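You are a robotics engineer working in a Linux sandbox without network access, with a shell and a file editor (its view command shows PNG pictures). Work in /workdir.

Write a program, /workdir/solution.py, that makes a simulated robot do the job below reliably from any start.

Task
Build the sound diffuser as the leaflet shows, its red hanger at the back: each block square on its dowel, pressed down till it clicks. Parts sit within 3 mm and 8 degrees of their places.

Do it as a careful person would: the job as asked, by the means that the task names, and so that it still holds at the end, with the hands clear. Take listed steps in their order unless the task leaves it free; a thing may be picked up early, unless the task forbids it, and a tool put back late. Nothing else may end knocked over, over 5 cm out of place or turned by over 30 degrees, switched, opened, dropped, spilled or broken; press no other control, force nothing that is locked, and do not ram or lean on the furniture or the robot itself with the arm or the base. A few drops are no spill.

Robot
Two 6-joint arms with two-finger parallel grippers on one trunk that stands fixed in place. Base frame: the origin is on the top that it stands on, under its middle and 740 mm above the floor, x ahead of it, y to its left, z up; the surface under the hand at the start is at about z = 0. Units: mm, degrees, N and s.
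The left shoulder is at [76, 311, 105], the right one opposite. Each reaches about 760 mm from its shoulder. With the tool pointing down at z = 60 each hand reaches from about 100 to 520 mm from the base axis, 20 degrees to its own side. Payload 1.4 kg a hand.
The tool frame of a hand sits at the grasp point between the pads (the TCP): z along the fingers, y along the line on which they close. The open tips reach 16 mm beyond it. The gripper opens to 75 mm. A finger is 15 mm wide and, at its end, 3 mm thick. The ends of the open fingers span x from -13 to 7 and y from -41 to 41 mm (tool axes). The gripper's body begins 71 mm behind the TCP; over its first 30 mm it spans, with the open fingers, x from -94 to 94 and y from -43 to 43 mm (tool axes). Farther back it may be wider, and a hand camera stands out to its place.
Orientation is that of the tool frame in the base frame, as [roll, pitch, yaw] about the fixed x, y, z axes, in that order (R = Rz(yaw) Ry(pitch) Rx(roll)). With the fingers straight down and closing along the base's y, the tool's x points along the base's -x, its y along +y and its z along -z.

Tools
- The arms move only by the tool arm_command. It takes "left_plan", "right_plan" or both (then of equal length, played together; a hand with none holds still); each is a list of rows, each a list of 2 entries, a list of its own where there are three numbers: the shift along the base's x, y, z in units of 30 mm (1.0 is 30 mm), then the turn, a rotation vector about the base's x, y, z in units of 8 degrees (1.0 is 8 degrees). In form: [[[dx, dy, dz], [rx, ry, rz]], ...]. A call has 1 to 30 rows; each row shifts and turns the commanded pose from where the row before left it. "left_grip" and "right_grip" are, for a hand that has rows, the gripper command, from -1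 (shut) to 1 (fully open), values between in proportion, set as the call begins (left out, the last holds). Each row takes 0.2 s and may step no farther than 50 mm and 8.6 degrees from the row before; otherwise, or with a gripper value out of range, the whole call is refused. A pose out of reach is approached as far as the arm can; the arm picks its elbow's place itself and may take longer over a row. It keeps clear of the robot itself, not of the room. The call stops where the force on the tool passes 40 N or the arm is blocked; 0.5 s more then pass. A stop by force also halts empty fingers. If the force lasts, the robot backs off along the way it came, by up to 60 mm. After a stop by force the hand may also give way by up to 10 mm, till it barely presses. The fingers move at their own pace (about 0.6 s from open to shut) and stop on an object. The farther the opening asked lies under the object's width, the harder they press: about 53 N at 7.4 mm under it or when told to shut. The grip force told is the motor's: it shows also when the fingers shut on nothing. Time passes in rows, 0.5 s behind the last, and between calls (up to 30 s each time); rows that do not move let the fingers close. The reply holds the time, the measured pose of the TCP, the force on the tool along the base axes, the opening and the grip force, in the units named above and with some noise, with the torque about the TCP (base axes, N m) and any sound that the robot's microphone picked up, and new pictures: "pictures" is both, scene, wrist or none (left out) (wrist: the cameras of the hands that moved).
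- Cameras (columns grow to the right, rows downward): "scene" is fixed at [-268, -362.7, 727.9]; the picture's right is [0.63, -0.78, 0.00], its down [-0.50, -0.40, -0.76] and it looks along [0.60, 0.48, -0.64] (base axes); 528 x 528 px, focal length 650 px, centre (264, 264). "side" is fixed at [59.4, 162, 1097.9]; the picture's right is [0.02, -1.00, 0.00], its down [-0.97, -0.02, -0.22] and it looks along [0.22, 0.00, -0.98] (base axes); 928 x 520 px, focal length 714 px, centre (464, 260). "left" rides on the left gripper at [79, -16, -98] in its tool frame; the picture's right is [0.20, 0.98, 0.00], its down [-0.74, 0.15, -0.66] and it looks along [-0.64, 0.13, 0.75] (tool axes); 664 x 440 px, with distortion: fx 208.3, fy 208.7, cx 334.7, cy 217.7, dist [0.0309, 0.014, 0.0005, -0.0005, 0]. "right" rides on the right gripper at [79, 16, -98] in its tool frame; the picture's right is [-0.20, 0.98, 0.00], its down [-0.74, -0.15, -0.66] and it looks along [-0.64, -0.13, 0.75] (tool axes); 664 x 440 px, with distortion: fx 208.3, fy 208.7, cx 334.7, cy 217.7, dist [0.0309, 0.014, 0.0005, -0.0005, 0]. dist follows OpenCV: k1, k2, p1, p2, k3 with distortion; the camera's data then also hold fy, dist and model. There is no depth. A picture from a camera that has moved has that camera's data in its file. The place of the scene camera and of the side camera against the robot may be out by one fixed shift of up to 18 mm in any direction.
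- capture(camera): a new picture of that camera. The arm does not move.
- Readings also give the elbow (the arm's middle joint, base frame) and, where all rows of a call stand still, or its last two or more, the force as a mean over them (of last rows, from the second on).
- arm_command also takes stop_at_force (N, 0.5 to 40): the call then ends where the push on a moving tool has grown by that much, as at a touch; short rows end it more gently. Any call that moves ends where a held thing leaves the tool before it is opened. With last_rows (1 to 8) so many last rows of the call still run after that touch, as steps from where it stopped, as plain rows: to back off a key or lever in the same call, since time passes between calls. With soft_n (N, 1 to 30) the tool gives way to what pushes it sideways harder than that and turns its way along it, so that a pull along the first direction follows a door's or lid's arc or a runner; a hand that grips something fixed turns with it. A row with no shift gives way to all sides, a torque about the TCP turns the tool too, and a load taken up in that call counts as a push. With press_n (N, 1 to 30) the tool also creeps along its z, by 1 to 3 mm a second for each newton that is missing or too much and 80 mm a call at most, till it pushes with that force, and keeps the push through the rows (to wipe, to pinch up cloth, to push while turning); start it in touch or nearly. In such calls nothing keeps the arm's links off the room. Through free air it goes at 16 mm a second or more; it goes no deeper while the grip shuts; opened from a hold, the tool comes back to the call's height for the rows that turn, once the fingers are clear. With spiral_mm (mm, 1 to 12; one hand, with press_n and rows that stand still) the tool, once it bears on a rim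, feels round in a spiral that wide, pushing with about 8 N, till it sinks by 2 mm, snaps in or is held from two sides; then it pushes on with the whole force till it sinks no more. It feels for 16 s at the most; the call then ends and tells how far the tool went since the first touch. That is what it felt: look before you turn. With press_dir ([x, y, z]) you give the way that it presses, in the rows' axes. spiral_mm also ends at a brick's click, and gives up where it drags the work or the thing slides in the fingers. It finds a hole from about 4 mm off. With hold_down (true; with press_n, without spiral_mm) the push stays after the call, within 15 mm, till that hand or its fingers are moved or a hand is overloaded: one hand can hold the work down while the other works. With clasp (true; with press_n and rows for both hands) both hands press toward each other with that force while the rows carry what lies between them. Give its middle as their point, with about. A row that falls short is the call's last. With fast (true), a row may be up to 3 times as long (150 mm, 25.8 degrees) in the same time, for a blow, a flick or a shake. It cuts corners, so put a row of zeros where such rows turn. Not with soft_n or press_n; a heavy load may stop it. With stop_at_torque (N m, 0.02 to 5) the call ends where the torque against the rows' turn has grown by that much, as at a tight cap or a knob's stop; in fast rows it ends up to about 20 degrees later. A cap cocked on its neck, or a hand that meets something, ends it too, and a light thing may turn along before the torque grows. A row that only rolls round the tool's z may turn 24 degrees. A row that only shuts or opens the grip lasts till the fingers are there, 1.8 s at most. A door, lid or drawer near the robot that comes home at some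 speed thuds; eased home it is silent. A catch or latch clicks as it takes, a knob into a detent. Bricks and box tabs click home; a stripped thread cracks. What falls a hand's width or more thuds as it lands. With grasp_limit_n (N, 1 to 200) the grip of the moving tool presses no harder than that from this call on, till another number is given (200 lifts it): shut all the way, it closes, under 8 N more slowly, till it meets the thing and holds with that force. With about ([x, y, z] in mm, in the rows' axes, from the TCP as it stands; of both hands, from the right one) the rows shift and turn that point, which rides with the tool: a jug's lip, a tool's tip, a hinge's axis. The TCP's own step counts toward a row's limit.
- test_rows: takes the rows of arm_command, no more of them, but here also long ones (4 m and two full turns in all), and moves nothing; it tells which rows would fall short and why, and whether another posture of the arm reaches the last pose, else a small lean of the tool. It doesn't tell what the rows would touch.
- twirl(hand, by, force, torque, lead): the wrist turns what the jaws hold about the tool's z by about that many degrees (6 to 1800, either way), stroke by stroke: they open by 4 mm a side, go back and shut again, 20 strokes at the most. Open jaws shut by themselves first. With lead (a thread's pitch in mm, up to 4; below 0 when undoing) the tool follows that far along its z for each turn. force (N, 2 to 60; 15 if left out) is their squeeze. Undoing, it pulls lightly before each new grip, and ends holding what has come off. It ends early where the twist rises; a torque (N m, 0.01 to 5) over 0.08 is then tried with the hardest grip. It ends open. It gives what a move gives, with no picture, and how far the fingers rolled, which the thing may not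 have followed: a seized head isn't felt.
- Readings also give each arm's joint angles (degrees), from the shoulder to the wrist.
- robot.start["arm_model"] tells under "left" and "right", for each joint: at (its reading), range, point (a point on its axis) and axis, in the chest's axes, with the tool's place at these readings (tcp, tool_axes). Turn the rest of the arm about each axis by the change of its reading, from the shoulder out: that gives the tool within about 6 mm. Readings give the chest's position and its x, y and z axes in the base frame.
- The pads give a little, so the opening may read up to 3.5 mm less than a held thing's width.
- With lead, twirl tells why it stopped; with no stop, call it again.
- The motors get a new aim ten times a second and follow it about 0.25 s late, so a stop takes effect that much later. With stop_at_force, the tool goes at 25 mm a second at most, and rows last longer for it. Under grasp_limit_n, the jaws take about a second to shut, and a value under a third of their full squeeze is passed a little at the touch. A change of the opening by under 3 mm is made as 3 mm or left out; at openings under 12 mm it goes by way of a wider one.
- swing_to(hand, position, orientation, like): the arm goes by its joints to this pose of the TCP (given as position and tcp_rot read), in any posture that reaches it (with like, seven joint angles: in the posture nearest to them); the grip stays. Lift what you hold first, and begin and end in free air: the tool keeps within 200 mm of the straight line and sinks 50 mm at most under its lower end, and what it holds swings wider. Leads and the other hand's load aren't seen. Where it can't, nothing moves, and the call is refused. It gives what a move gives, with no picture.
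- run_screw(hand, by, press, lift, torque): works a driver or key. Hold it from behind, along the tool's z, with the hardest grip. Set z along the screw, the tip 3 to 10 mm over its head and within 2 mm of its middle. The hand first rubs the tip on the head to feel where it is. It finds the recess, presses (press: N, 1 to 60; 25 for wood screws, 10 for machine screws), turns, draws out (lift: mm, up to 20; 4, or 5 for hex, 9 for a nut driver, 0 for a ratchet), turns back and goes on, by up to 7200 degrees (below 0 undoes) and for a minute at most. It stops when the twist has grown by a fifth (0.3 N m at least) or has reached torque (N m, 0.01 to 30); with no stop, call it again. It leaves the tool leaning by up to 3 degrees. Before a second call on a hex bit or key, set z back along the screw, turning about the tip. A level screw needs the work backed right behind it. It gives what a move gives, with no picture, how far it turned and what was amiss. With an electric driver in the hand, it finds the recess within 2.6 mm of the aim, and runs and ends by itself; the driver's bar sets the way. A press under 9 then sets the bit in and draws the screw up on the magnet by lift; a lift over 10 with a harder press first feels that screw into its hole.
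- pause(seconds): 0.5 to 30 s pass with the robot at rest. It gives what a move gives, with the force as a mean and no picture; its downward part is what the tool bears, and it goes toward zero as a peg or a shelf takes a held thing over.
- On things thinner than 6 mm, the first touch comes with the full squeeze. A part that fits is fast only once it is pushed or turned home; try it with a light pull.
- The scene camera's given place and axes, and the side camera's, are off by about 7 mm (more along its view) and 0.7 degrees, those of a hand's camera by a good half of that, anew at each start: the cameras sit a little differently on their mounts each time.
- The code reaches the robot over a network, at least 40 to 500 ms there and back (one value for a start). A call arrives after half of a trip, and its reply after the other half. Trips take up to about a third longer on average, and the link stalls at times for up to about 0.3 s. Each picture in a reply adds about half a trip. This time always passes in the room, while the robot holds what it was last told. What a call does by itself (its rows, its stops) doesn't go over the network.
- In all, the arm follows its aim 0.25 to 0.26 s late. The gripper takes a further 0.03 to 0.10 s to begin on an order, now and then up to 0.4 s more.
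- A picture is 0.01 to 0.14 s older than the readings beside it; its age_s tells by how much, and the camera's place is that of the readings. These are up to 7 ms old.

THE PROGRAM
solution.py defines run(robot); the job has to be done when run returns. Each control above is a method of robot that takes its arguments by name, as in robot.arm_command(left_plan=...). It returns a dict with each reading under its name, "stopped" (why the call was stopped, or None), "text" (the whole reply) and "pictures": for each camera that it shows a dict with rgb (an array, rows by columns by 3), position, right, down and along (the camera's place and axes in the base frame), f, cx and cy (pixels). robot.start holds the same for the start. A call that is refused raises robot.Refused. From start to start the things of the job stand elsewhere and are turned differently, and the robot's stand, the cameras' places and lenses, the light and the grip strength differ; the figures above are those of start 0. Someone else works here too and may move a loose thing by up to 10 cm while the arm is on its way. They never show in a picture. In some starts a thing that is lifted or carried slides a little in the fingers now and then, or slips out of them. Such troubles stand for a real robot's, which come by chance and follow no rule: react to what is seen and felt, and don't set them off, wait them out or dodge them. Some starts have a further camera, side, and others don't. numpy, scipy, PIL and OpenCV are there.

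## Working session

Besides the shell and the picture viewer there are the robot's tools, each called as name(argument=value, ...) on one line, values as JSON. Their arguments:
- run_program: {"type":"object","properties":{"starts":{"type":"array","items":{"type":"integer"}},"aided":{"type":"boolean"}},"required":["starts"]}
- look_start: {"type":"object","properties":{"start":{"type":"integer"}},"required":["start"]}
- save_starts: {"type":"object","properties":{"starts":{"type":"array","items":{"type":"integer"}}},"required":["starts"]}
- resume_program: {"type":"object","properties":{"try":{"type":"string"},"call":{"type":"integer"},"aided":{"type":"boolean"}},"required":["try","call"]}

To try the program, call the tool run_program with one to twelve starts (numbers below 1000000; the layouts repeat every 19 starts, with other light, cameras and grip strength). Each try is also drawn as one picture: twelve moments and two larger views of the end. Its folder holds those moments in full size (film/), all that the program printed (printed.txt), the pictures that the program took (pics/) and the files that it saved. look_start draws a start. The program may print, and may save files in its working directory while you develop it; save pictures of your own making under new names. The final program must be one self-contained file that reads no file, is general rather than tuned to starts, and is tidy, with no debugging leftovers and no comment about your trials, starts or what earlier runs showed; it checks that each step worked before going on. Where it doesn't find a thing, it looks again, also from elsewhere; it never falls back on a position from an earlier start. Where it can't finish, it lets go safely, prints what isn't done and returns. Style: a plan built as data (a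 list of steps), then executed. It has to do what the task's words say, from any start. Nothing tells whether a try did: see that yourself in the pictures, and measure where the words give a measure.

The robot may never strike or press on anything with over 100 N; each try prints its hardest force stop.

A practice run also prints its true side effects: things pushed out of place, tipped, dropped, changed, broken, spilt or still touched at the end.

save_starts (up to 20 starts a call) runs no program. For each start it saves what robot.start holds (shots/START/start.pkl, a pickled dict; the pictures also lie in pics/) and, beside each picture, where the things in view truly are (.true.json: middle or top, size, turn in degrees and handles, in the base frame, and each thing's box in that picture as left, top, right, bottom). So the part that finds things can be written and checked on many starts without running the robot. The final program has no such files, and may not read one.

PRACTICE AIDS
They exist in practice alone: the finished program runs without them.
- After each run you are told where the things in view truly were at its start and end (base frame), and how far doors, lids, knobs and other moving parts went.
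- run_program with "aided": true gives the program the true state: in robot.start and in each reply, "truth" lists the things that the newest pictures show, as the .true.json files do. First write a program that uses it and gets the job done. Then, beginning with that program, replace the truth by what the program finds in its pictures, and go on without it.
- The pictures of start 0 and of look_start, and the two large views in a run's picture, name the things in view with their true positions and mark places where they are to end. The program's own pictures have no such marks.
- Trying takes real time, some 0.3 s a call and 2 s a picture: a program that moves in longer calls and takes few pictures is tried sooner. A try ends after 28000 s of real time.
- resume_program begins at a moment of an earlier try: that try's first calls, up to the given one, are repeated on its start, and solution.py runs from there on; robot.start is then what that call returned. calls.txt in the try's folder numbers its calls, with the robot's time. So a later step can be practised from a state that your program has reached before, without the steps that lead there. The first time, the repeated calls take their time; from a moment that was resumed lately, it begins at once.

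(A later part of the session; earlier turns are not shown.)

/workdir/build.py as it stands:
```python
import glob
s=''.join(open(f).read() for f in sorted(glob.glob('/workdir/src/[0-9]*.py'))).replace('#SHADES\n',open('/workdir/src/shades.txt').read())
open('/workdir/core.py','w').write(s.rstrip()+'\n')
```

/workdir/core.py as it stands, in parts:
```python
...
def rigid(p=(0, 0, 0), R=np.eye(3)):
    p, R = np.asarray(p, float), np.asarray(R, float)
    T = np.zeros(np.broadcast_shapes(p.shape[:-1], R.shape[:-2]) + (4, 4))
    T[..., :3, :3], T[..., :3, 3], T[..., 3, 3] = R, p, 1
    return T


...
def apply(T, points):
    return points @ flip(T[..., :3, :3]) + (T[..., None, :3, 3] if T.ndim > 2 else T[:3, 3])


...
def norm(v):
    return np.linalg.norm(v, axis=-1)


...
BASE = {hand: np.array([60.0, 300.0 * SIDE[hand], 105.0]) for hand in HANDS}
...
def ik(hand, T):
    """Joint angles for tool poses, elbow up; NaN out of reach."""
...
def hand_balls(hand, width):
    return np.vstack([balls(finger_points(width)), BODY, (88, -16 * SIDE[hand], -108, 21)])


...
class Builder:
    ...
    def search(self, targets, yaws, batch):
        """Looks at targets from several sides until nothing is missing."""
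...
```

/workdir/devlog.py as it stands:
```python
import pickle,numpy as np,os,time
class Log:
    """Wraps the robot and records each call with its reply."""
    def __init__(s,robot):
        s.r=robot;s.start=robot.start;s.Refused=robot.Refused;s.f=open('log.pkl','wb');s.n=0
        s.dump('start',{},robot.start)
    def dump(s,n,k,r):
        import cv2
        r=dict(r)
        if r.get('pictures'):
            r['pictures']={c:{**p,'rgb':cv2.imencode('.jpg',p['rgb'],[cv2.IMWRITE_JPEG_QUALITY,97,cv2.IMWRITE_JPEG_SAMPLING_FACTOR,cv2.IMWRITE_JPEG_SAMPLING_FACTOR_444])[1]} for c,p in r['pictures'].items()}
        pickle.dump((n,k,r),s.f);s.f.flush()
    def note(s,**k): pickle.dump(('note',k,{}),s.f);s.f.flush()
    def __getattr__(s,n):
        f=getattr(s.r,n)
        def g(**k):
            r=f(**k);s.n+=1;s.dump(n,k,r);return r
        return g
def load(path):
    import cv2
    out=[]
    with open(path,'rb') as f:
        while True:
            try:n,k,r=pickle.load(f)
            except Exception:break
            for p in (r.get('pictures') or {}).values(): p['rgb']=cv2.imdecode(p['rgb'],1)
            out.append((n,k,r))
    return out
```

```bash
cd /workdir && export OMP_NUM_THREADS=1 && cat > t30.py <<'EOF'
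from core import *
import pickle,re,collections
np.set_printoptions(precision=0,suppress=True,linewidth=200)
D=pickle.load(open('runs/014_start0/exp.pkl','rb'))
print(collections.Counter(re.sub(r'-?[\d.]+','#',t)[:170] for _,t in D).most_common(6))
B=BASE['left']
for T,t in D:
    if 'body' in t or 'meet' in t:
        q=ik('left',T);b=hand_balls('left',64);P=apply(T,b[:,:3]);r=norm((P-B)[:,:2])-b[:,3];i=r.argmin()
        print(T[:3,3],'r',int(norm((T[:3,3]-B)[:2])),'q',q,'minr',int(r[i]),'z',int(P[i,2]),'ball',b[i,:3],'pole',int((norm(P[:,:2])-b[:,3]).min()),re.search(r'short by [\d.]+',t)[0][9:])
EOF
python3 t30.py | cut -c1-700 | head -60
```

```text
[('every row is in reach', 311), ("left hand would fall short: row # (row #: the arm would meet the robot's body; short by # mm and # degrees; no clear posture reaches the last pose from here; it does with", 55), ("left hand would fall short: row # (row #: the arm would meet the robot's body; short by # mm and # degrees; no clear posture reaches the last pose from here)", 37), ("left hand would fall short: row # (row #: the arm would meet the robot's body; short by # mm and # degrees; another posture of the arm reaches the last pose)", 10), ('left hand would fall short: row # (row #: joint #, # at its end (# is at the shoulder); short by # mm and # degrees; another posture of the arm reaches
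[142. 400.  36.] r 129 q [ 47. -50.  64.  52.   6. -13.] minr 18 z 96 ball [  88.  -16. -108.] pole 277 70.0
[115. 158.  27.] r 152 q [ -1. -37.  79.  55. -40. -80.] minr 20 z 19 ball [-92.  63. -70.] pole 166 38.0
[182. 303. 109.] r 121 q [ 37. -81.  59.  66. -32.  27.] minr -16 z 265 ball [ -44.    0. -205.] pole 270 58.0
[169. 391. 108.] r 141 q [  8. -42.  48.  80.  11. 108.] minr 30 z 157 ball [-92. -63. -70.] pole 297 7.0
[147. 247.  72.] r 101 q [-29. -22.  46.  72.  -0.  -4.] minr 14 z 188 ball [  88.  -16. -108.] pole 224 18.0
[104.  99.  51.] r 206 q [-62. -36.  61.  36. -30.  42.] minr 83 z 75 ball [  88.  -16. -108.] pole 92 131.0
[111. 411.  76.] r 121 q [129. -27.  59.  76. -28. -55.] minr 38 z 119 ball [-30.  63. -70.] pole 331 106.0
[ 67. 171.  83.] r 129 q [-142.  -33.   56.   86.   52. -113.] minr 41 z 117 ball [  8.  63. -70.] pole 119 134.0
[ 38. 119.  41.] r 182 q [-135.    8.   44.   63.   30.   47.] minr 121 z 85 ball [  8. -63. -50.] pole 60 186.0
[152. 347.  59.] r 103 q [ 20. -22.  49.  69.   1.  13.] minr 6 z 174 ball [  88.  -16. -108.] pole 309 39.0
[ 54. 179. 124.] r 121 q [-62. -55.  47.  75. -33.  52.] minr 20 z 310 ball [ -44.    0. -205.] pole 142 27.0
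[114. 382.  42.] r 97 q [ 65. -72.  67.  64.  -9.  14.] minr -25 z 271 ball [ -44.    0. -245.] pole 252 109.0
[180. 313.  33.] r 120 q [ 10. -70.  70.  54.  -5.   7.] minr -22 z 257 ball [ -44.    0. -245.] pole 274 90.0
[147. 411.  76.] r 140 q [ 57. -46.  54.  58. -10.  21.] minr 7 z 134 ball [  88.  -16. -108.] pole 309 81.0
[195. 233.  33.] r 150 q [-26. -31.  58.  48.   0.  -0.] minr 19 z 113 ball [  88.  -16. -108.] pole 236 59.0
[118. 384.  21.] r 102 q [ 15. -47.  68.  69.   8.  90.] minr 15 z 82 ball [-54. -63. -70.] pole 282 71.0
[120. 452. 125.] r 163 q [124. -20.  49.  80. -39. -60.] minr 74 z 138 ball [-54.  63. -70.] pole 368 100.0
[124. 367.  99.] r 92 q [ 26. -40.  46.  83.  -2.  62.] minr 28 z 168 ball [  8. -63. -70.] pole 306 27.0
[189. 402. 100.] r 164 q [ 61. -68.  62.  49. -29.  25.] minr 4 z 283 ball [ -44.    0. -245.] pole 297 69.0
[143. 132.  22.] r 187 q [-93.  14.  38.  62.  23.  41.] minr 136 z 67 ball [  8. -63. -50.] pole -12 6.0
[109. 440.  29.] r 148 q [ 74. -44.  64.  45.  -7.  16.] minr 5 z 89 ball [  88.  -16. -108.] pole 309 135.0
[162. 229.  65.] r 123 q [-91. -77.  68.  72.  49. -56.] minr -3 z 219 ball [ -44.    0. -205.] pole 210 100.0
[162. 279.  69.] r 103 q [-24. -37.  51.  72.  -4.  51.] minr 43 z 138 ball [  8. -63. -70.] pole 217 14.0
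[137. 390.  72.] r 118 q [ 61. -58.  58.  63. -16.  28.] minr 8 z 305 ball [ -44.    0. -245.] pole 291 94.0
[128. 241.  73.] r 90 q [ 10.  -1.  48.  80. -18. -23.] minr 45 z 99 ball [  8.  53. -28.] pole 246 19.0
[150. 403.  49.] r 136 q [  97.  -51.   67.   70.  -22. -102.] minr 9 z 79 ball [-92.  63. -70.] pole 314 84.0
[ 63. 203.  81.] r 96 q [-104.   11.   35.   86.    7.    8.] minr 70 z 74 ball [  8. -35.  16.] pole -9 73.0
[ 54. 180.  30.] r 120 q [-99. -46.  64.  55.  14. -37.] minr 44 z 273 ball [ -44.    0. -245.] pole 96 177.0
[173. 310.  60.] r 113 q [  29.  -42.   56.   76.   -1. -101.] minr 31 z 109 ball [-67.  63. -50.] pole 294 19.0
[169. 205. 111.] r 144 q [-77. -60.  55.  65.  42. -49.] minr 22 z 277 ball [ -44.    0. -205.] pole 187 31.0
[114. 216.  86.] r 99 q [-100.    5.   42.   84.   19.   20.] minr 61 z 96 ball [  8. -42.  -6.] pole 17 4.0
[ 70. 183.  74.] r 117 q [-116.  -56.   58.   69.   33.  -59.] minr 28 z 264 ball [ -44.    0. -205.] pole 120 147.0
[150. 242.  80.] r 107 q [-33. -42.  51.  68.  -3.  13.] minr -8 z 164 ball [  88.  -16. -108.] pole 211 47.0
[ 46. 184.  79.] r 116 q [-14. -27.  64.  80. -32. -46.] minr 16 z 72 ball [-67.  63. -50.] pole 156 92.0
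[ 73. 162.  91.] r 138 q [-85. -46.  51.  61.   1.  -2.] minr 3 z 153 ball [  88.  -16. -108.] pole 92 106.0
[167. 308.  85.] r 106 q [ 17. -38.  48.  78.   6. -75.] minr 43 z 155 ball [ -4.  63. -70.] pole 259 9.0
[ 58. 174.  29.] r 125 q [-109.   17.   36.   72.   10.   14.] minr 91 z 168 ball [  88.  -16. -108.] pole 17 109.0
[112. 219.  89.] r 96 q [-26. -30.  47.  79.  -6. -45.] minr 38 z 139 ball [  8.  63. -50.] pole 167 27.0
[121. 199.  63.] r 117 q [ 16.  -6.  62.  72. -34. -36.] minr 36 z 96 ball [-17.  63. -70.] pole 214 34.0
[154. 294.  43.] r 94 q [ -7. -35.  57.  64.  -1.  12.] minr -10 z 142 ball [  88.  -16. -108.] pole 267 71.0
[115. 451.  65.] r 160 q [ 76. -35.  52.  56. -15.  41.] minr 61 z 130 ball [  88.  -16. -108.] pole 351 99.0
[142. 407.  65.] r 134 q [102. -34.  59.  77. -51. 105.] minr 48 z 101 ball [  8. -63. -70.] pole 351 115.0
[128. 234.  97.] r 94 q [-107.   -5.   49.   85.   24.   26.] minr 35 z 138 ball [  8. -63. -50.] pole 72 40.0
[118. 371.  41.] r 91 q [  58.  -43.   59.   78.   10. -113.] minr 16 z 100 ball [-54.  63. -50.] pole 322 63.0
[ 80. 212.  65.] r 90 q [-66. -40.  53.  72.   4. -42.] minr 40 z 133 ball [  8.  63. -70.] pole 163 41.0
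[ 55. 105.  21.] r 195 q [-122.   30.   28.   72.   28.   29.] minr 154 z 46 ball [  8. -53. -28.] pole 18 111.0
[254. 362.  80.] r 203 q [ 42. -47.  63.  37. -39.  40.] minr 62 z 264 ball [ -44.    0. -245.] pole 361 27.0
[ 93. 384.  29.] r 90 q [66.  3. 46. 68.  1.  2.] minr 40 z 164 ball [  88.  -16. -108.] pole 342 53.0
[23. 56. 36.] r 246 q [-99. -17.  51.  29.   1.  -2.] minr 100 z 93 ball [  88.  -16. -108.] pole 6 206.0
[ 76. 206.  78.] r 95 q [-80. -50.  53.  70.  -3.  10.] minr 0 z 155 ball [  88.  -16. -108.] pole 133 93.0
[ 79. 184.  65.] r 117 q [-86.   3.  36.  77.   2.   5.] minr 63 z 200 ball [  88.  -16. -108.] pole 44 37.0
[168. 319.  43.] r 109 q [ 96. -27.  70.  71. -29. -46.] minr 8 z 42 ball [-67.  63. -50.] pole 299 45.0
[139. 413.  26.] r 138 q [ 60. -28.  57.  60.  11. -87.] minr 75 z 97 ball [-17.  63. -70.] pole 370 9.0
[107. 208.  87.] r 103 q [ -9. -41.  54.  83. -15. -70.] minr 22 z 142 ball [-42.  63. -70.] pole 158 39.0
[117. 400.  39.] r 114 q [ 79. -26.  55.  63.  -2. -45.] minr 60 z 89 ball [  8.  63. -50.] pole 361 30.0
[174. 271.  46.] r 117 q [-12. -38.  57.  63.  11. -53.] minr 54 z 112 ball [  8.  63. -70.] pole 191 8.0
[198. 128.  55.] r 220 q [-49. -43.  66.  25.  -5.   5.] minr 47 z 263 ball [ -44.    0. -245.] pole 172 83.0
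[ 42. 150.  54.] r 151 q [-78. -36.  56.  60. -31.  70.] minr 74 z 109 ball [  8. -63. -70.] pole 75 55.0
[146. 382.  40.] r 118 q [103. -25.  64.  66. -24. -57.] minr 40 z 87 ball [-30.  63. -70.] pole 344 46.0
```

```bash
cd /workdir && export OMP_NUM_THREADS=1 && cat > t31.py <<'EOF'
from core import *
import pickle,re
np.set_printoptions(precision=0,suppress=True,linewidth=200)
D=pickle.load(open('runs/014_start0/exp.pkl','rb'))
D.append((rigid((154.6,429.1,76.8),Rotation.from_euler('xyz',(178.6,-40.8,-18.9),degrees=True).as_matrix()),'meet short by 0.1'))
B=BASE['left'];rows=[]
for T,t in D:
    q=ik('left',T);b=hand_balls('left',64);P=apply(T,b[:,:3]);r=norm((P-B)[:,:2])-b[:,3]
    rows.append([('meet' in t),norm((T[:3,3]-B)[:2]),r.min(),(norm(P[:,:2])-b[:,3]).min(),*q,*T[:3,3],float((re.search(r'short by ([\d.]+)',t) or [0,0])[1]),'another' in t])
A=np.array(rows);bad=A[:,0]>0
print(A[bad&(A[:,2]>55)&(A[:,3]>60)][:,1:])
for mr in (55,70,85,100):
  for j3 in (85,60,55,50,45):
    ok=(A[:,2]>mr)&(A[:,3]>60)&(A[:,6]<j3);print(mr,j3,(ok&bad).sum(),(ok&~bad).sum(),end=' | ')
  print()
EOF
python3 t31.py
```

```text
[[ 206.   83.   92.  -62.  -36.   61.   36.  -30.   42.  104.   99.   51.  131.    1.]
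 [ 183.  121.   60. -135.    8.   44.   63.   30.   47.   38.  119.   41.  186.    1.]
 [ 163.   75.  369.  124.  -20.   49.   80.  -39.  -60.  120.  452.  125.  100.    1.]
 [ 161.   61.  351.   76.  -35.   52.   56.  -15.   41.  115.  451.   65.   99.    1.]
 [ 204.   63.  362.   42.  -47.   63.   37.  -39.   40.  254.  362.   80.   27.    1.]
 [ 138.   75.  370.   60.  -28.   57.   60.   11.  -87.  139.  413.   26.    9.    0.]
 [ 115.   60.  362.   79.  -26.   55.   63.   -2.  -45.  117.  400.   39.   30.    0.]
 [ 151.   74.   75.  -78.  -36.   56.   60.  -31.   70.   42.  150.   54.   55.    1.]
 [ 159.   82.   98. -125.  -10.   61.   54.   31.   63.   96.  145.   27.  143.    0.]
 [ 140.   60.   79.  -93.  -18.   53.   55.    0.   33.   77.  161.   24.  101.    0.]
 [ 488.  350.   68.  -90.   48.  -50.   75.   -1.    4.   62. -188.  109.   35.    0.]
 [ 170.   73.  107. -115.  -13.   67.   47.   37.   72.  134.  147.   23.  120.    0.]
 [ 163.   99.   92.  -58.  -17.   48.   65.  -14.  -67.   67.  137.   60.   38.    1.]
 [ 139.   66.  145.  -53.  -41.   59.   57.  -22.   56.  117.  174.   44.   17.    0.]
 [ 194.   83.   84. -123.  -15.   67.   41.   40.   85.  105.  111.   28.  135.    0.]
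 [ 160.   91.  395.  102.   -5.   49.   71.  -33.  -51.  155.  429.   77.    0.    0.]]
55 85 16 249 | 55 60 11 232 | 55 55 8 219 | 55 50 5 195 | 55 45 2 164 | 
70 85 11 223 | 70 60 7 213 | 70 55 5 201 | 70 50 5 179 | 70 45 2 155 | 
85 85 4 198 | 85 60 4 192 | 85 55 4 182 | 85 50 4 167 | 85 45 2 150 | 
100 85 2 167 | 100 60 2 165 | 100 55 2 157 | 100 50 2 149 | 100 45 2 137 | 
```

```bash
cd /workdir && ls && wc -l src/*.py && cat dev.sh && cat devwrap.py
```

```text
__pycache__
base.py
brief.sh
build.py
core.py
dev.sh
devlog.py
devrun.py
devwrap.py
dv.py
fitall.py
fr.py
inhand.py
kin.py
mkworld.py
mont.py
pics
runs
shades.py
shots
show.py
solution.py
src
start0
sv.py
t1.py
t10.py
t11.py
t12.py
t13.py
t14.py
t15.py
t16.py
t17.py
t18.py
t19.py
t2.py
t20.py
t21.py
t22.py
t23.py
t24.py
t25.py
t26.py
t27.py
t28.py
t29.py
t3.py
t30.py
t31.py
t4.py
t5.py
t6.py
t7.py
t8.py
t9.py
tmp
truth.py
vis0.py
zoom.py
  185 src/1_geometry.py
  296 src/2_pictures.py
  364 src/3_world.py
  118 src/4_blocks.py
  162 src/5_arm.py
  104 src/6_room.py
  205 src/7_plan.py
  468 src/8_builder.py
 1902 total
cd /workdir && python3 build.py && (echo 'import os;os.environ["OMP_NUM_THREADS"]=os.environ["OPENBLAS_NUM_THREADS"]="1"'; cat core.py devwrap.py) > solution.py && python3 -c "import solution" && python3 -m pyflakes core.py 2>/dev/null
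# dev instrumentation: appended after core for development runs
import sys,time,pickle,functools
sys.path.insert(0,'/workdir')
from devlog import Log
np.set_printoptions(precision=1,suppress=True,linewidth=220)
_f=None;_robot=None;_B=None
def dlog(*a):
    print(f'[{_robot.n}]',*a,file=_f,flush=True)
def _d(x):
    if isinstance(x,Thing):
        p=x.pose;return f"{x.colour}#{(x.span.start-42)//6}"+('' if p is None else f"{'(hand)' if x.hand else '|' if p[2,2]>.7 else '_'}{p[:3,3]}s{x.sure:.1f}")
    if isinstance(x,Arm):return x.hand
    if isinstance(x,np.ndarray) and x.shape==(4,4):return f"T{x[:3,3]}t{np.degrees(np.arctan2(-x[2,0],-x[2,2])):.0f}y{heading(x@rigid(R=spin(1,180))):.0f}"
    if isinstance(x,(list,tuple)):return '('+' '.join(_d(i) for i in x)+')' if len(x)<7 else f'<{len(x)}>'
    if isinstance(x,(View,Journey)) or callable(x):return ''
    return str(x)[:40]
def _trace(cls,name):
    f=getattr(cls,name)
    @functools.wraps(f)
    def g(self,*a,**k):
        dlog(name,*map(_d,a))
        try:r=f(self,*a,**k)
        except Trouble as e:dlog('  !!',name,e);raise
        if r is False and name in('pick','insert','put_down','lower'):dlog('  !!',name,'-> False')
        return r
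    setattr(cls,name,g)
for n in 'pick put_down insert press_home recover regain search find lower'.split():_trace(Builder,n)
_obs=World.observe
def _observe(self,view,sought=()):
    was={t:t.pose for t in [self.panel]+self.blocks if t.pose is not None}
    gone=_obs(self,view,sought)
    s=''
    for t in dict.fromkeys([self.panel,*sought,*gone]):
        if t.pose is not None:
            c,sh=self.agreement(view,t);s+=f' {t.colour}:{c}/{sh:.2f}{gap(was[t],t.pose)}'
    dlog('    look',view.hand,s,'GONE '+' '.join(map(_d,gone)) if gone else '')
    _robot.note(state=(self.errors,[(t.colour,t.pose,t.hand,t.slot,t.sure) for t in [self.panel]+self.blocks]),n=_robot.n)
    return gone
World.observe=_observe
_cmd=Arm.command
def _command(self,*a,**k):
    r=_cmd(self,*a,**k);rp=self.reply;b=self.world.held(self.hand)
    F=np.array(rp[self.hand+'_wrist_force']);s=''
    fr=sys._getframe(1)
    names=[]
    while fr:names.append(fr.f_code.co_name);fr=fr.f_back
    if b and 'insert' in names and 'hover' not in names and self.world.panel.pose is not None:
        P=inv(self.world.panel.pose)@self.pose@b.pose;ft=apply(P,-Z*HEIGHT[b.colour]/2);sl=min(SLOTS,key=lambda s:norm(slot_place(s)-ft))
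        s=f" foot{ft-slot_place(sl)-Z*FLOOR} lean{np.degrees(P[:2,2])} yaw{wrap(heading(P),90):.1f}"
    if s or rp['stopped'] or rp.get('heard') or norm(F)>9:dlog('      cmd',[n for n in names if n not in('follow','glide','g','nudge')][0],s,'F',F,'w',self.width,rp.get('heard') or '',(rp['stopped'] or '')[:150])
    return r
Arm.command=_command
_init=Builder.__init__
def _i(self,robot):
    global _B;_B=self;_init(self,robot)
Builder.__init__=_i
_run=run
def run(robot):
    global _f,_robot
    _f=open('trace.txt','w');_robot=Log(robot);t=time.process_time()
    try:_run(_robot)
    finally:
        w=_B.world
        print('calls',_robot.n,'cpu',round(time.process_time()-t),'seated',len(w.seated()),'home',sum(b.home for b in w.blocks),'heading',None if w.panel.pose is None else round(heading(w.panel.pose),1))
```

```bash
cd /workdir && cat src/1_geometry.py src/2_pictures.py
```

```text
"""Builds the sound diffuser: turns the panel's hanger to the back, then sets the blocks on their
dowels in the leaflet's order.

The hands' cameras do all the seeing. One filter fits the outlines of the panel and the blocks to
each picture and so learns both where the things are and how far each arm is from its readings.
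Lengths are in mm, angles in degrees, poses are 4 x 4 matrices in the base frame.
"""
import itertools
from functools import lru_cache

import cv2
import numpy as np
from scipy.spatial.transform import Rotation

# ---------------------------------------------------------------------------------- the product

HEIGHT = {"cream": 30.0, "orange": 50.0, "blue": 70.0, "brown": 90.0}
WIDTH = 40.0
LEAFLET = (  # seen from above, the hanger beyond the first row
    ("blue", "cream", "brown", "orange", "blue", "cream"),
    ("orange", "brown", "cream", "blue", "cream", "brown"),
    ("brown", "cream", "blue", "orange", "brown", "orange"),
)
HEADING = -90.0  # of the panel's rows when its hanger is at the back
PITCH = 42.0
PANEL_HALF = np.array([133.0, 70.0])  # its own axes: x along the rows, y toward the hanger
UNDERSIDE, FLOOR, RIM_TOP, DOWEL_TOP = 4.4, 14.0, 20.0, 27.6
RIM_WIDTH, DOWEL_RADIUS = 5.85, 3.7
HANGER = np.array([[-21.6, 70.0, 4.0], [21.6, 97.6, 6.0]])
SLOTS = tuple(itertools.product(range(3), range(6)))


def slot_place(slot):
    return np.array([(slot[1] - 2.5) * PITCH, (1 - slot[0]) * PITCH, 0.0])


# ------------------------------------------------------------------------------------- geometry

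X, Y, Z = np.eye(3)
CORNERS = np.array(list(itertools.product((-1.0, 1.0), repeat=3)))


def rigid(p=(0, 0, 0), R=np.eye(3)):
    p, R = np.asarray(p, float), np.asarray(R, float)
    T = np.zeros(np.broadcast_shapes(p.shape[:-1], R.shape[:-2]) + (4, 4))
    T[..., :3, :3], T[..., :3, 3], T[..., 3, 3] = R, p, 1
    return T


def spin(axis, angle):
    """Rotation about the x (0), y (1) or z (2) axis."""
    a = np.radians(np.asarray(angle, float))
    i, j = (axis + 1) % 3, (axis + 2) % 3
    R = np.zeros(a.shape + (3, 3))
    R[..., axis, axis] = 1
    R[..., i, i] = R[..., j, j] = np.cos(a)
    R[..., j, i], R[..., i, j] = np.sin(a), -np.sin(a)
    return R


def turn(vector):
    return Rotation.from_rotvec(vector, degrees=True).as_matrix()


def rotvec(R):
    return Rotation.from_matrix(R).as_rotvec(degrees=True)


def flip(M):
    return np.swapaxes(M, -1, -2)


def inv(T):
    R = flip(T[..., :3, :3])
    return rigid(-(R @ T[..., :3, 3, None])[..., 0], R)


def apply(T, points):
    return points @ flip(T[..., :3, :3]) + (T[..., None, :3, 3] if T.ndim > 2 else T[:3, 3])


def about(twist, centre):
    """The motion that turns by twist[3:] about centre and shifts by twist[:3]."""
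    R = turn(twist[..., 3:])
    return rigid(centre - R @ centre + twist[..., :3], R)


def norm(v):
    return np.linalg.norm(v, axis=-1)


def gap(A, B):
    """The shift and turn that lead from pose A to pose B."""
    return np.concatenate([B[..., :3, 3] - A[..., :3, 3], rotvec(B[..., :3, :3] @ flip(A[..., :3, :3]))], -1)


def heading(T):
    return np.degrees(np.arctan2(T[1, 0], T[0, 0]))


def wrap(angle, period=360):
    return (angle + period / 2) % period - period / 2


def box_distance(points, pose, half):
    """Signed distance of points from a box."""
    d = np.abs((points - pose[:3, 3]) @ pose[:3, :3]) - half
    return norm(np.maximum(d, 0)) + np.minimum(d.max(-1), 0)


# ------------------------------------------------------------------------------------- the arms

HANDS = ("left", "right")
SIDE = {"left": 1, "right": -1}
BASE = {hand: np.array([60.0, 300.0 * SIDE[hand], 105.0]) for hand in HANDS}
LINKS = np.array([[0, 0, 0], [20, 0, 0], [0, 0, 264], [245, 0, 60], [74, 0, 0], [0, 0, 0.0]])
AXES = (2, 1, 1, 1, 2, 0)
FLANGE = rigid((166.3, 0, -44), spin(1, 90))
LIMITS = np.array([[-145, 145], [-88, 118], [-88, 85], [-88, 88], [-88, 88], [-118, 118.0]])
MOUNT = {"left": rigid((78.7, -16.1, -98), turn((-34.3, -28.0, 74.7))),
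         "right": rigid((78.7, 16.3, -98), turn((-29.5, -36.2, 96.8)))}
OPEN = 75.0


def tool_pose(p, yaw=0.0, tilt=0.0, roll=0.0):
    """Fingers down, closing across the direction yaw and pointing that way by tilt."""
    return rigid(p, spin(2, yaw) @ spin(1, 180 - np.asarray(tilt, float)) @ spin(0, roll))


def frames(hand, q):
    """The frames of the six joints and of the tool."""
    T, chain = rigid(BASE[hand]), []
    for i, axis in enumerate(AXES):
        T = T @ rigid(LINKS[i], spin(axis, q[..., i]))
        chain.append(T)
    return chain + [T @ FLANGE]


def fk(hand, q):
    return frames(hand, q)[-1]


def ik(hand, T):
    """Joint angles for tool poses, elbow up; NaN out of reach."""
    F = T @ inv(FLANGE)
    w = F[..., :3, 3] - BASE[hand]
    swing = np.arctan2(w[..., 1], w[..., 0])
    R = spin(2, -np.degrees(swing)) @ F[..., :3, :3]
    pitch = np.arctan2(-R[..., 2, 0], R[..., 0, 0])
    upper, fore, wrist = norm(LINKS[2:5])
    r = norm(w[..., :2]) - LINKS[1, 0] - wrist * np.cos(pitch)
    z = w[..., 2] + wrist * np.sin(pitch)
    d = np.hypot(r, z)
    with np.errstate(invalid="ignore"):
        shoulder = np.arctan2(r, z) - np.arccos((upper ** 2 + d ** 2 - fore ** 2) / (2 * upper * d))
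        elbow = np.arccos((d ** 2 - upper ** 2 - fore ** 2) / (2 * upper * fore))
    elbow = elbow - np.arctan2(LINKS[3, 0], LINKS[3, 2])
    return np.degrees(np.stack([swing, shoulder, elbow, pitch - shoulder - elbow,
                                np.arcsin(np.clip(R[..., 1, 0], -1, 1)),
                                np.arctan2(-R[..., 1, 2], R[..., 1, 1])], -1))


def slack(q):
    """How far the joints are from their ends."""
    return np.nan_to_num(np.minimum(q - LIMITS[:, 0], LIMITS[:, 1] - q).min(-1), nan=-99.0)


def joint_twists(hand, q, centre):
    """Shift of centre and turn of the tool for one degree of each joint (6 x 6)."""
    chain = frames(hand, q)
    axes = np.array([T[:3, axis] for T, axis in zip(chain, AXES)])
    points = np.array([T[:3, 3] for T in chain[:6]])
    return np.hstack([np.radians(np.cross(axes, centre - points)), axes]).T


def finger_points(width):
    """Points on both fingers (2 x n x 3): triangular plates that thicken toward the hand."""
    points = []
    for z, far, thick in ((16, -2, 3), (9, -9, 4.5), (2, -16, 6.5), (-6, -24, 10), (-16, -34, 15),
                          (-28, -48, 21), (-40, -67, 27), (-50, -92, 31), (-70, -92, 31)):
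        for x in np.linspace(8, far, 2 + int((8 - far) / 14)):
            points += [(x, width / 2, z), (x, width / 2 + thick, z)]
    return np.array([points, points]) * np.array([[[1, 1, 1]], [[1, -1, 1]]])


# ------------------------------------------------------------------------------------- pictures

# Each material's shades as Gaussians over log green, log red/green and log green/blue, taken
# against the table top: weight, mean, and the upper triangle of the inverse covariance's root.
SHADES = (
#SHADES
)
MATERIALS = tuple(dict.fromkeys(shade[0] for shade in SHADES))


def tones(rgb):
    r, g, b = cv2.split(np.log(cv2.GaussianBlur(rgb.astype(np.float32), (0, 0), 0.8) + 2))
    return np.dstack([g, r - g, g - b])


def table_tone(tone, before=None):
    """The tone of the lit table top, the least red of the bright and nearly grey things in view."""
    t = tone[:260:3, ::3].reshape(-1, 3)
    t = t[(t[:, 0] > 3.6) & (t[:, 1] > -0.25) & (t[:, 1] < 0.22) & (t[:, 2] > 0.02) & (t[:, 2] < 0.5)]
    if before is not None:
        t = t[(abs(t[:, 1] - before[1]) < 0.07) & (abs(t[:, 0] - before[0]) < 0.7)]
        if len(t) < 1500:
            return before
    t = t[abs(t[:, 1] - np.percentile(t[:, 1], 25)) < 0.04]
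    return np.median(t[t[:, 0] >= np.median(t[:, 0])], axis=0)


def classify(tone):
    """For each material, how likely each pixel shows it."""
    odds = {name: 0 for name in MATERIALS}
    for name, weight, mean, root in SHADES:
        U = np.zeros((3, 3), np.float32)
        U[np.triu_indices(3)] = root
        d = cv2.transform(tone, np.c_[U, -U @ np.float32(mean)])
        odds[name] = odds[name] + weight * U.diagonal().prod() * (1 + cv2.transform(d * d, np.ones((1, 3))) / 8) ** -5.5
    total = sum(odds.values()) + 0.002
    return {name: (value / total).astype(np.float32) for name, value in odds.items()}


def sample(image, pixels):
    """The image's values at any array of pixel positions; 0 outside it."""
    flat = pixels.reshape(-1, 2)
    grid = np.zeros((len(flat) // 1000 + 1, 1000, 2), np.float32)
    grid.reshape(-1, 2)[:len(flat)] = flat
    values = cv2.remap(image, grid, None, cv2.INTER_LINEAR)
    return values.reshape((-1,) + image.shape[2:])[:len(flat)].reshape(pixels.shape[:-1] + image.shape[2:])


class View:
    """A picture from a hand's camera, with the joint readings and opening that go with it."""

    def __init__(self, picture, hand, q, width, white):
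        self.hand, self.q, self.width = hand, q, width
        self.focal = np.float32([picture["f"], picture["fy"]])
        self.centre = np.float32([picture["cx"], picture["cy"]])
        self.lens = [float(k) for k in picture["dist"]]
        self.image = cv2.GaussianBlur(picture["rgb"].astype(np.float32), (0, 0), 0.6)
        tone = tones(picture["rgb"])
        self.white = table_tone(tone, white)
        self.shows = classify(tone - self.white)
        self.pose = self.clear = None
        self.blurs = {}

    def place(self, tool, mount):
        """Sets the camera's pose and masks out the gripper."""
        self.pose = tool @ mount
        mask = np.zeros(self.image.shape[:2], np.uint8)
        body = np.array([[x, y, z] for x in (12, -90) for y in (-50, 50) for z in (-66, -135)], float)
        for part in (*finger_points(self.width), body):
            fill(mask, self.pixels(apply(inv(mount), part)))
        mask[[0, -1]] = mask[:, [0, -1]] = 1
        self.clear = 1 - cv2.dilate(mask, np.ones((7, 7), np.uint8)).astype(np.float32)

    def pixels(self, points):
        """Where points given in the camera's frame show."""
        k1, k2, p1, p2, k3 = self.lens
        depth = np.maximum(points[..., 2], 1)
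        x, y = points[..., 0] / depth, points[..., 1] / depth
        r = np.minimum(x * x + y * y, 6)
        bent = np.stack([x * k + 2 * p1 * x * y + p2 * (r + 2 * x * x),
                         y * k + p1 * (r + 2 * y * y) + 2 * p2 * x * y], -1)
        return np.clip(bent * self.focal + self.centre, -3000, 3000)

    def project(self, points):
        return self.pixels((points - self.pose[:3, 3]) @ self.pose[:3, :3])

    def sees(self, points):
        return sample(self.clear, self.project(points)) > 0.99

    def blurred(self, material, sigma):
        key = material, 2 ** round(np.log2(max(sigma, 1)))
        if key not in self.blurs:
            self.blurs[key] = cv2.GaussianBlur(self.shows[material], (0, 0), key[1])
        return self.blurs[key]


def fill(mask, pixels):
    cv2.fillConvexPoly(mask, cv2.convexHull(np.round(pixels).astype(np.int32)), 1)


# Edges are rows of: a point, the normals of the two faces that meet there, material, kind.
SOLID, BRIGHT = 0, 1  # the edge of a box; the border of a lit patch within the same material


def edge_rows(points, first, second, material, kind=SOLID):
    rows = np.zeros((len(points), 11))
    rows[:, :3], rows[:, 3:6], rows[:, 6:9], rows[:, 9:] = points, first, second, (MATERIALS.index(material), kind)
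    return rows


def box_edges(half, material, spacing):
    rows = []
    for along, s, t in itertools.product(range(3), (-1, 1), (-1, 1)):
        d, first, second = np.roll(np.eye(3), -along, axis=0) * [[1], [s], [t]]
        count = max(2, round(2 * half[along] / spacing))
        steps = ((np.arange(count) + 0.5) / count * 2 - 1)[:, None]
        rows.append(edge_rows((first + second + d * steps) * half, first, second, material))
    return np.vstack(rows)


def moved_edges(T, edges):
    R = T[:3, :3]
    return np.hstack([apply(T, edges[:, :3]), edges[:, 3:6] @ R.T, edges[:, 6:9] @ R.T, edges[:, 9:]])


def block_half(colour):
    return np.array([WIDTH, WIDTH, HEIGHT[colour]]) / 2


@lru_cache(None)
def block_edges(colour, spacing=5.0):
    return box_edges(block_half(colour), colour, spacing)


@lru_cache(None)
def panel_edges():
    board = np.r_[PANEL_HALF, (RIM_TOP - UNDERSIDE) / 2]
    inner = box_edges(board - (RIM_WIDTH, RIM_WIDTH, 0), "wood", 6.0)
    inner = inner[inner[:, 2] > board[2] - 0.1]
    inner[:, 3:9] *= (-1, -1, 1, -1, -1, 1)
    inner[:, 10] = BRIGHT
    rows = [moved_edges(rigid(Z * (RIM_TOP - board[2])), np.vstack([box_edges(board, "wood", 6.0), inner]))]
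    hanger = moved_edges(rigid(HANGER.mean(0)), box_edges((HANGER[1] - HANGER[0]) / 2, "red", 12.0))
    rows.append(hanger[hanger[:, 1] > HANGER[0, 1] + 1])
    ring = spin(2, np.arange(0, 360, 36)) @ X
    for slot in SLOTS:
        rows.append(edge_rows(slot_place(slot) + ring * DOWEL_RADIUS + Z * DOWEL_TOP, ring, Z, "wood", BRIGHT))
    return np.vstack(rows)


def hidden(points, eye, boxes):
    """Which points lie behind one of the boxes."""
    result = np.zeros(len(points), bool)
    for pose, half in boxes:
        start = (points - pose[:3, 3]) @ pose[:3, :3]
        ray = (eye - points) @ pose[:3, :3] + 1e-9
        a, b = (half - 0.3 - start) / ray, (0.3 - half - start) / ray
        enter, leave = np.minimum(a, b).max(1), np.maximum(a, b).min(1)
        result |= (enter < leave) & (leave > 0) & (enter < 1)
    return result


def visible_edges(view, edges, boxes):
    """The edge points that the view shows, and which of them lie on an outline."""
    sight = view.pose[:3, 3] - edges[:, :3]
    sight /= norm(sight)[:, None]
    first, second = (sight * edges[:, 3:6]).sum(1), (sight * edges[:, 6:9]).sum(1)
    keep = (np.maximum(first, second) > 0) & view.sees(edges[:, :3])
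    outline = (first * second < 0) & (edges[:, 10] == SOLID)
    keep &= outline | (np.minimum(first, second) > 0.15)
    keep[keep] = ~hidden(edges[keep, :3], view.pose[:3, 3], boxes)
    return edges[keep], outline[keep]


def match_edges(view, edges, outline, reach):
    """Searches across each edge point; gives the pixel offset, its gradient in space, and the match's worth."""
    points, out = edges[:, :3], edges[:, 3:6] + edges[:, 6:9]
    here = view.project(points)
    slope = np.stack([view.project(points + axis * 0.1) - here for axis in (X, Y, Z)], -1) * 10
    along = (slope @ np.cross(edges[:, 3:6], edges[:, 6:9])[..., None])[..., 0]
    along /= norm(along)[:, None] + 1e-9
    across = along[:, ::-1] * (1, -1)
    gradient = (across[:, None] @ slope)[:, 0]
    bright = edges[:, 10] == BRIGHT
    sign = np.sign((gradient * np.where(bright[:, None], edges[:, 3:6] + edges[:, 6:9] - Z, out)).sum(1))[:, None]
    across, gradient = across * sign, gradient * sign
    steps = np.arange(-reach - 2.5, reach + 2.6, 0.5)
    line = here[:, None] + across[:, None] * steps[:, None]
    colour = sum(sample(view.image, line + along[:, None] * k) for k in (-1.2, 0, 1.2)) / 3
    own = np.zeros(line.shape[:2], np.float32)
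    for index in np.unique(edges[:, 9]).astype(int):
        rows = edges[:, 9] == index
        own[rows] = sample(view.shows[MATERIALS[index]], line[rows])
    change = colour[:, 5:-3] - colour[:, 3:-5]
    level = colour[:, 4:-4] + 8
    light = change.mean(-1)
    hue = norm(change - level * (light / level.mean(-1))[..., None])
    strength = np.where(bright[:, None], np.maximum(-light, 0), np.hypot(light, 2 * hue))
    inside, outside = own[:, :-8], own[:, 8:]
    either = np.where(edges[:, 9, None] == MATERIALS.index("cream"), 0.5, 0.05)  # its shaded sides look like wood
    fitting = np.where(outline[:, None], inside * (1.15 - outside), inside * outside + either * (inside + outside))
    contrast = strength / level.mean(-1)
    worth = (fitting * contrast ** 2 / (contrast ** 2 + 0.06 ** 2))[:, 1:-1]
    before, peak, after = strength[:, :-2], strength[:, 1:-1], strength[:, 2:]
    worth = worth * (peak >= before) * (peak > after)
    offset = steps[5:-5] + 0.25 * (before - after) / np.minimum(before - 2 * peak + after, -1e-6)
    best = np.arange(len(edges)), np.argmax(worth * np.exp(-(steps[5:-5] / reach) ** 2), 1)
    worth = np.minimum(worth[best], 1)
    return np.where(worth > 0, offset[best], 0), gradient, worth


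def outline_contrast(view, edges, motions, depth):
    """For each motion of an outline, how well it parts its material from the rest."""
    total = np.zeros(len(motions))
    to_camera = (inv(view.pose) @ motions).astype(np.float32)
    scale = view.focal[0] / np.median(norm(edges[:, :3] - view.pose[:3, 3]))
    for index in np.unique(edges[:, 9]).astype(int):
        rows = edges[edges[:, 9] == index].astype(np.float32)
        out = (rows[:, 3:6] + rows[:, 6:9]) * depth
        inner, outer = (view.pixels(apply(to_camera, rows[:, :3] + s * out)) for s in (-1, 1))
        shows = view.blurred(MATERIALS[index], 0.5 * depth * scale)
        total += ((sample(shows, inner) - sample(shows, outer) - 0.2) * sample(view.clear, inner)
                  * sample(view.clear, outer)).sum(1)
    return total


def seek(outlines, centre, covariance, rng, tries=300):
    """The twist about centre that lays outlines (pairs of view and edges) best on their pictures."""
    root = np.linalg.cholesky(covariance + 1e-6 * np.eye(6))
    points = np.vstack([edges[:, :3] for _, edges in outlines])
    spread = np.sqrt(np.trace(covariance[:3, :3]) / 3) + np.radians(
        np.sqrt(np.trace(covariance[3:, 3:]) / 3)) * np.median(norm(points - centre))
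    mean, shape = np.zeros(6), np.eye(6)
    for _ in range(int(np.clip(4 + 2.2 * np.log2(spread), 4, 14))):
        draws = mean + rng.normal(size=(tries, 6)) @ np.linalg.cholesky(shape).T
        draws[0] = mean
        motions = about(draws @ root.T, centre)
        depth = np.clip(spread * 0.8, 2, 10)
        score = sum(outline_contrast(view, edges[::1 + len(edges) // 250], motions, depth) for view, edges in outlines)
        best = draws[np.argsort(0.15 * norm(draws) ** 2 - score)[:tries // 12]]
        mean, shape = best.mean(0), 0.35 * shape + 0.65 * np.cov(best.T)
        spread *= 0.75
    return root @ mean


FACE = np.stack([*np.meshgrid(*[np.arange(-14.0, 15)] * 2), np.zeros((29, 29))], -1)


def hole_size(eyes, face, boxes):
    """For cameras at eyes, how many pixels wide a hole in this end face (z outward) would look."""
    sight = eyes - face[:3, 3]
    size = 1700 * sight @ face[:3, 2] / norm(sight) ** 2
    for point in apply(face, FACE[4::20, 4::20].reshape(-1, 3)):
        size[hidden(np.tile(point, (len(eyes), 1)), eyes, boxes)] = 0
    return size


def hole_evidence(view, face, colour, boxes):
    """Above 0 if the end face shows the dark spot of a hole, below 0 if it is plain."""
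    size, points = hole_size(view.pose[None, :3, 3], face, boxes)[0], apply(face, FACE)
    if size < 1.4 or not view.sees(points[4:-4, 4:-4]).all():
        return 0.0
    pixels, ring = view.project(points), norm(FACE) > 7
    if sample(view.shows[colour], pixels)[ring].mean() < 0.8:
        return 0.0
    patch = np.log(sample(view.image, pixels).sum(-1) + 6)
    x, y = FACE[..., 0], FACE[..., 1]
    shading = np.stack([x ** 0, x, y, x * x, x * y, y * y], -1)
    dark = cv2.GaussianBlur(shading @ np.linalg.lstsq(shading[ring], patch[ring], rcond=None)[0] - patch, (0, 0), 1.5)
    grain = dark[ring].std()
    evidence = np.clip((dark[norm(FACE) <= 2.5].max() - 0.1 - grain) / (0.03 + grain), -3, 4)
    return evidence * min(size / (2 if evidence > 0 else 4), 1) ** 2


def end_faces(pose, colour):
    """The frames of a block's bottom and top, z outward."""
    return pose @ rigid(np.outer((-1, 1), Z) * HEIGHT[colour] / 2, spin(0, (180, 0)))


def finger_tips(views):
    """Pixels of the two open fingertips: what stays dark through all these views."""
    grey = np.percentile([view.image[140:260, 220:460].mean(-1) for view in views], 80, axis=0)
    tips = []
    for u, v in views[0].pixels(apply(inv(MOUNT[views[0].hand]), FINGER_TIPS)) - (220, 140):
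        left, top = max(int(u) - 18, 0), max(int(v) - 18, 0)
        patch = cv2.resize(grey[top:int(v) + 26, left:int(u) + 18], None, fx=4, fy=4)
        dark = patch < (np.percentile(patch, 4) + np.median(patch[:50])) / 2
        count, labels, stats, _ = cv2.connectedComponentsWithStats(dark.astype(np.uint8))
        if count < 2:
            return None
        rows, columns = np.nonzero(labels == 1 + stats[1:, cv2.CC_STAT_AREA].argmax())
        tips.append((np.array([columns[rows < rows.min() + 6].mean(), rows.min()]) - 1.5) / 4 + (left + 220, top + 140))
    return np.array(tips)
```

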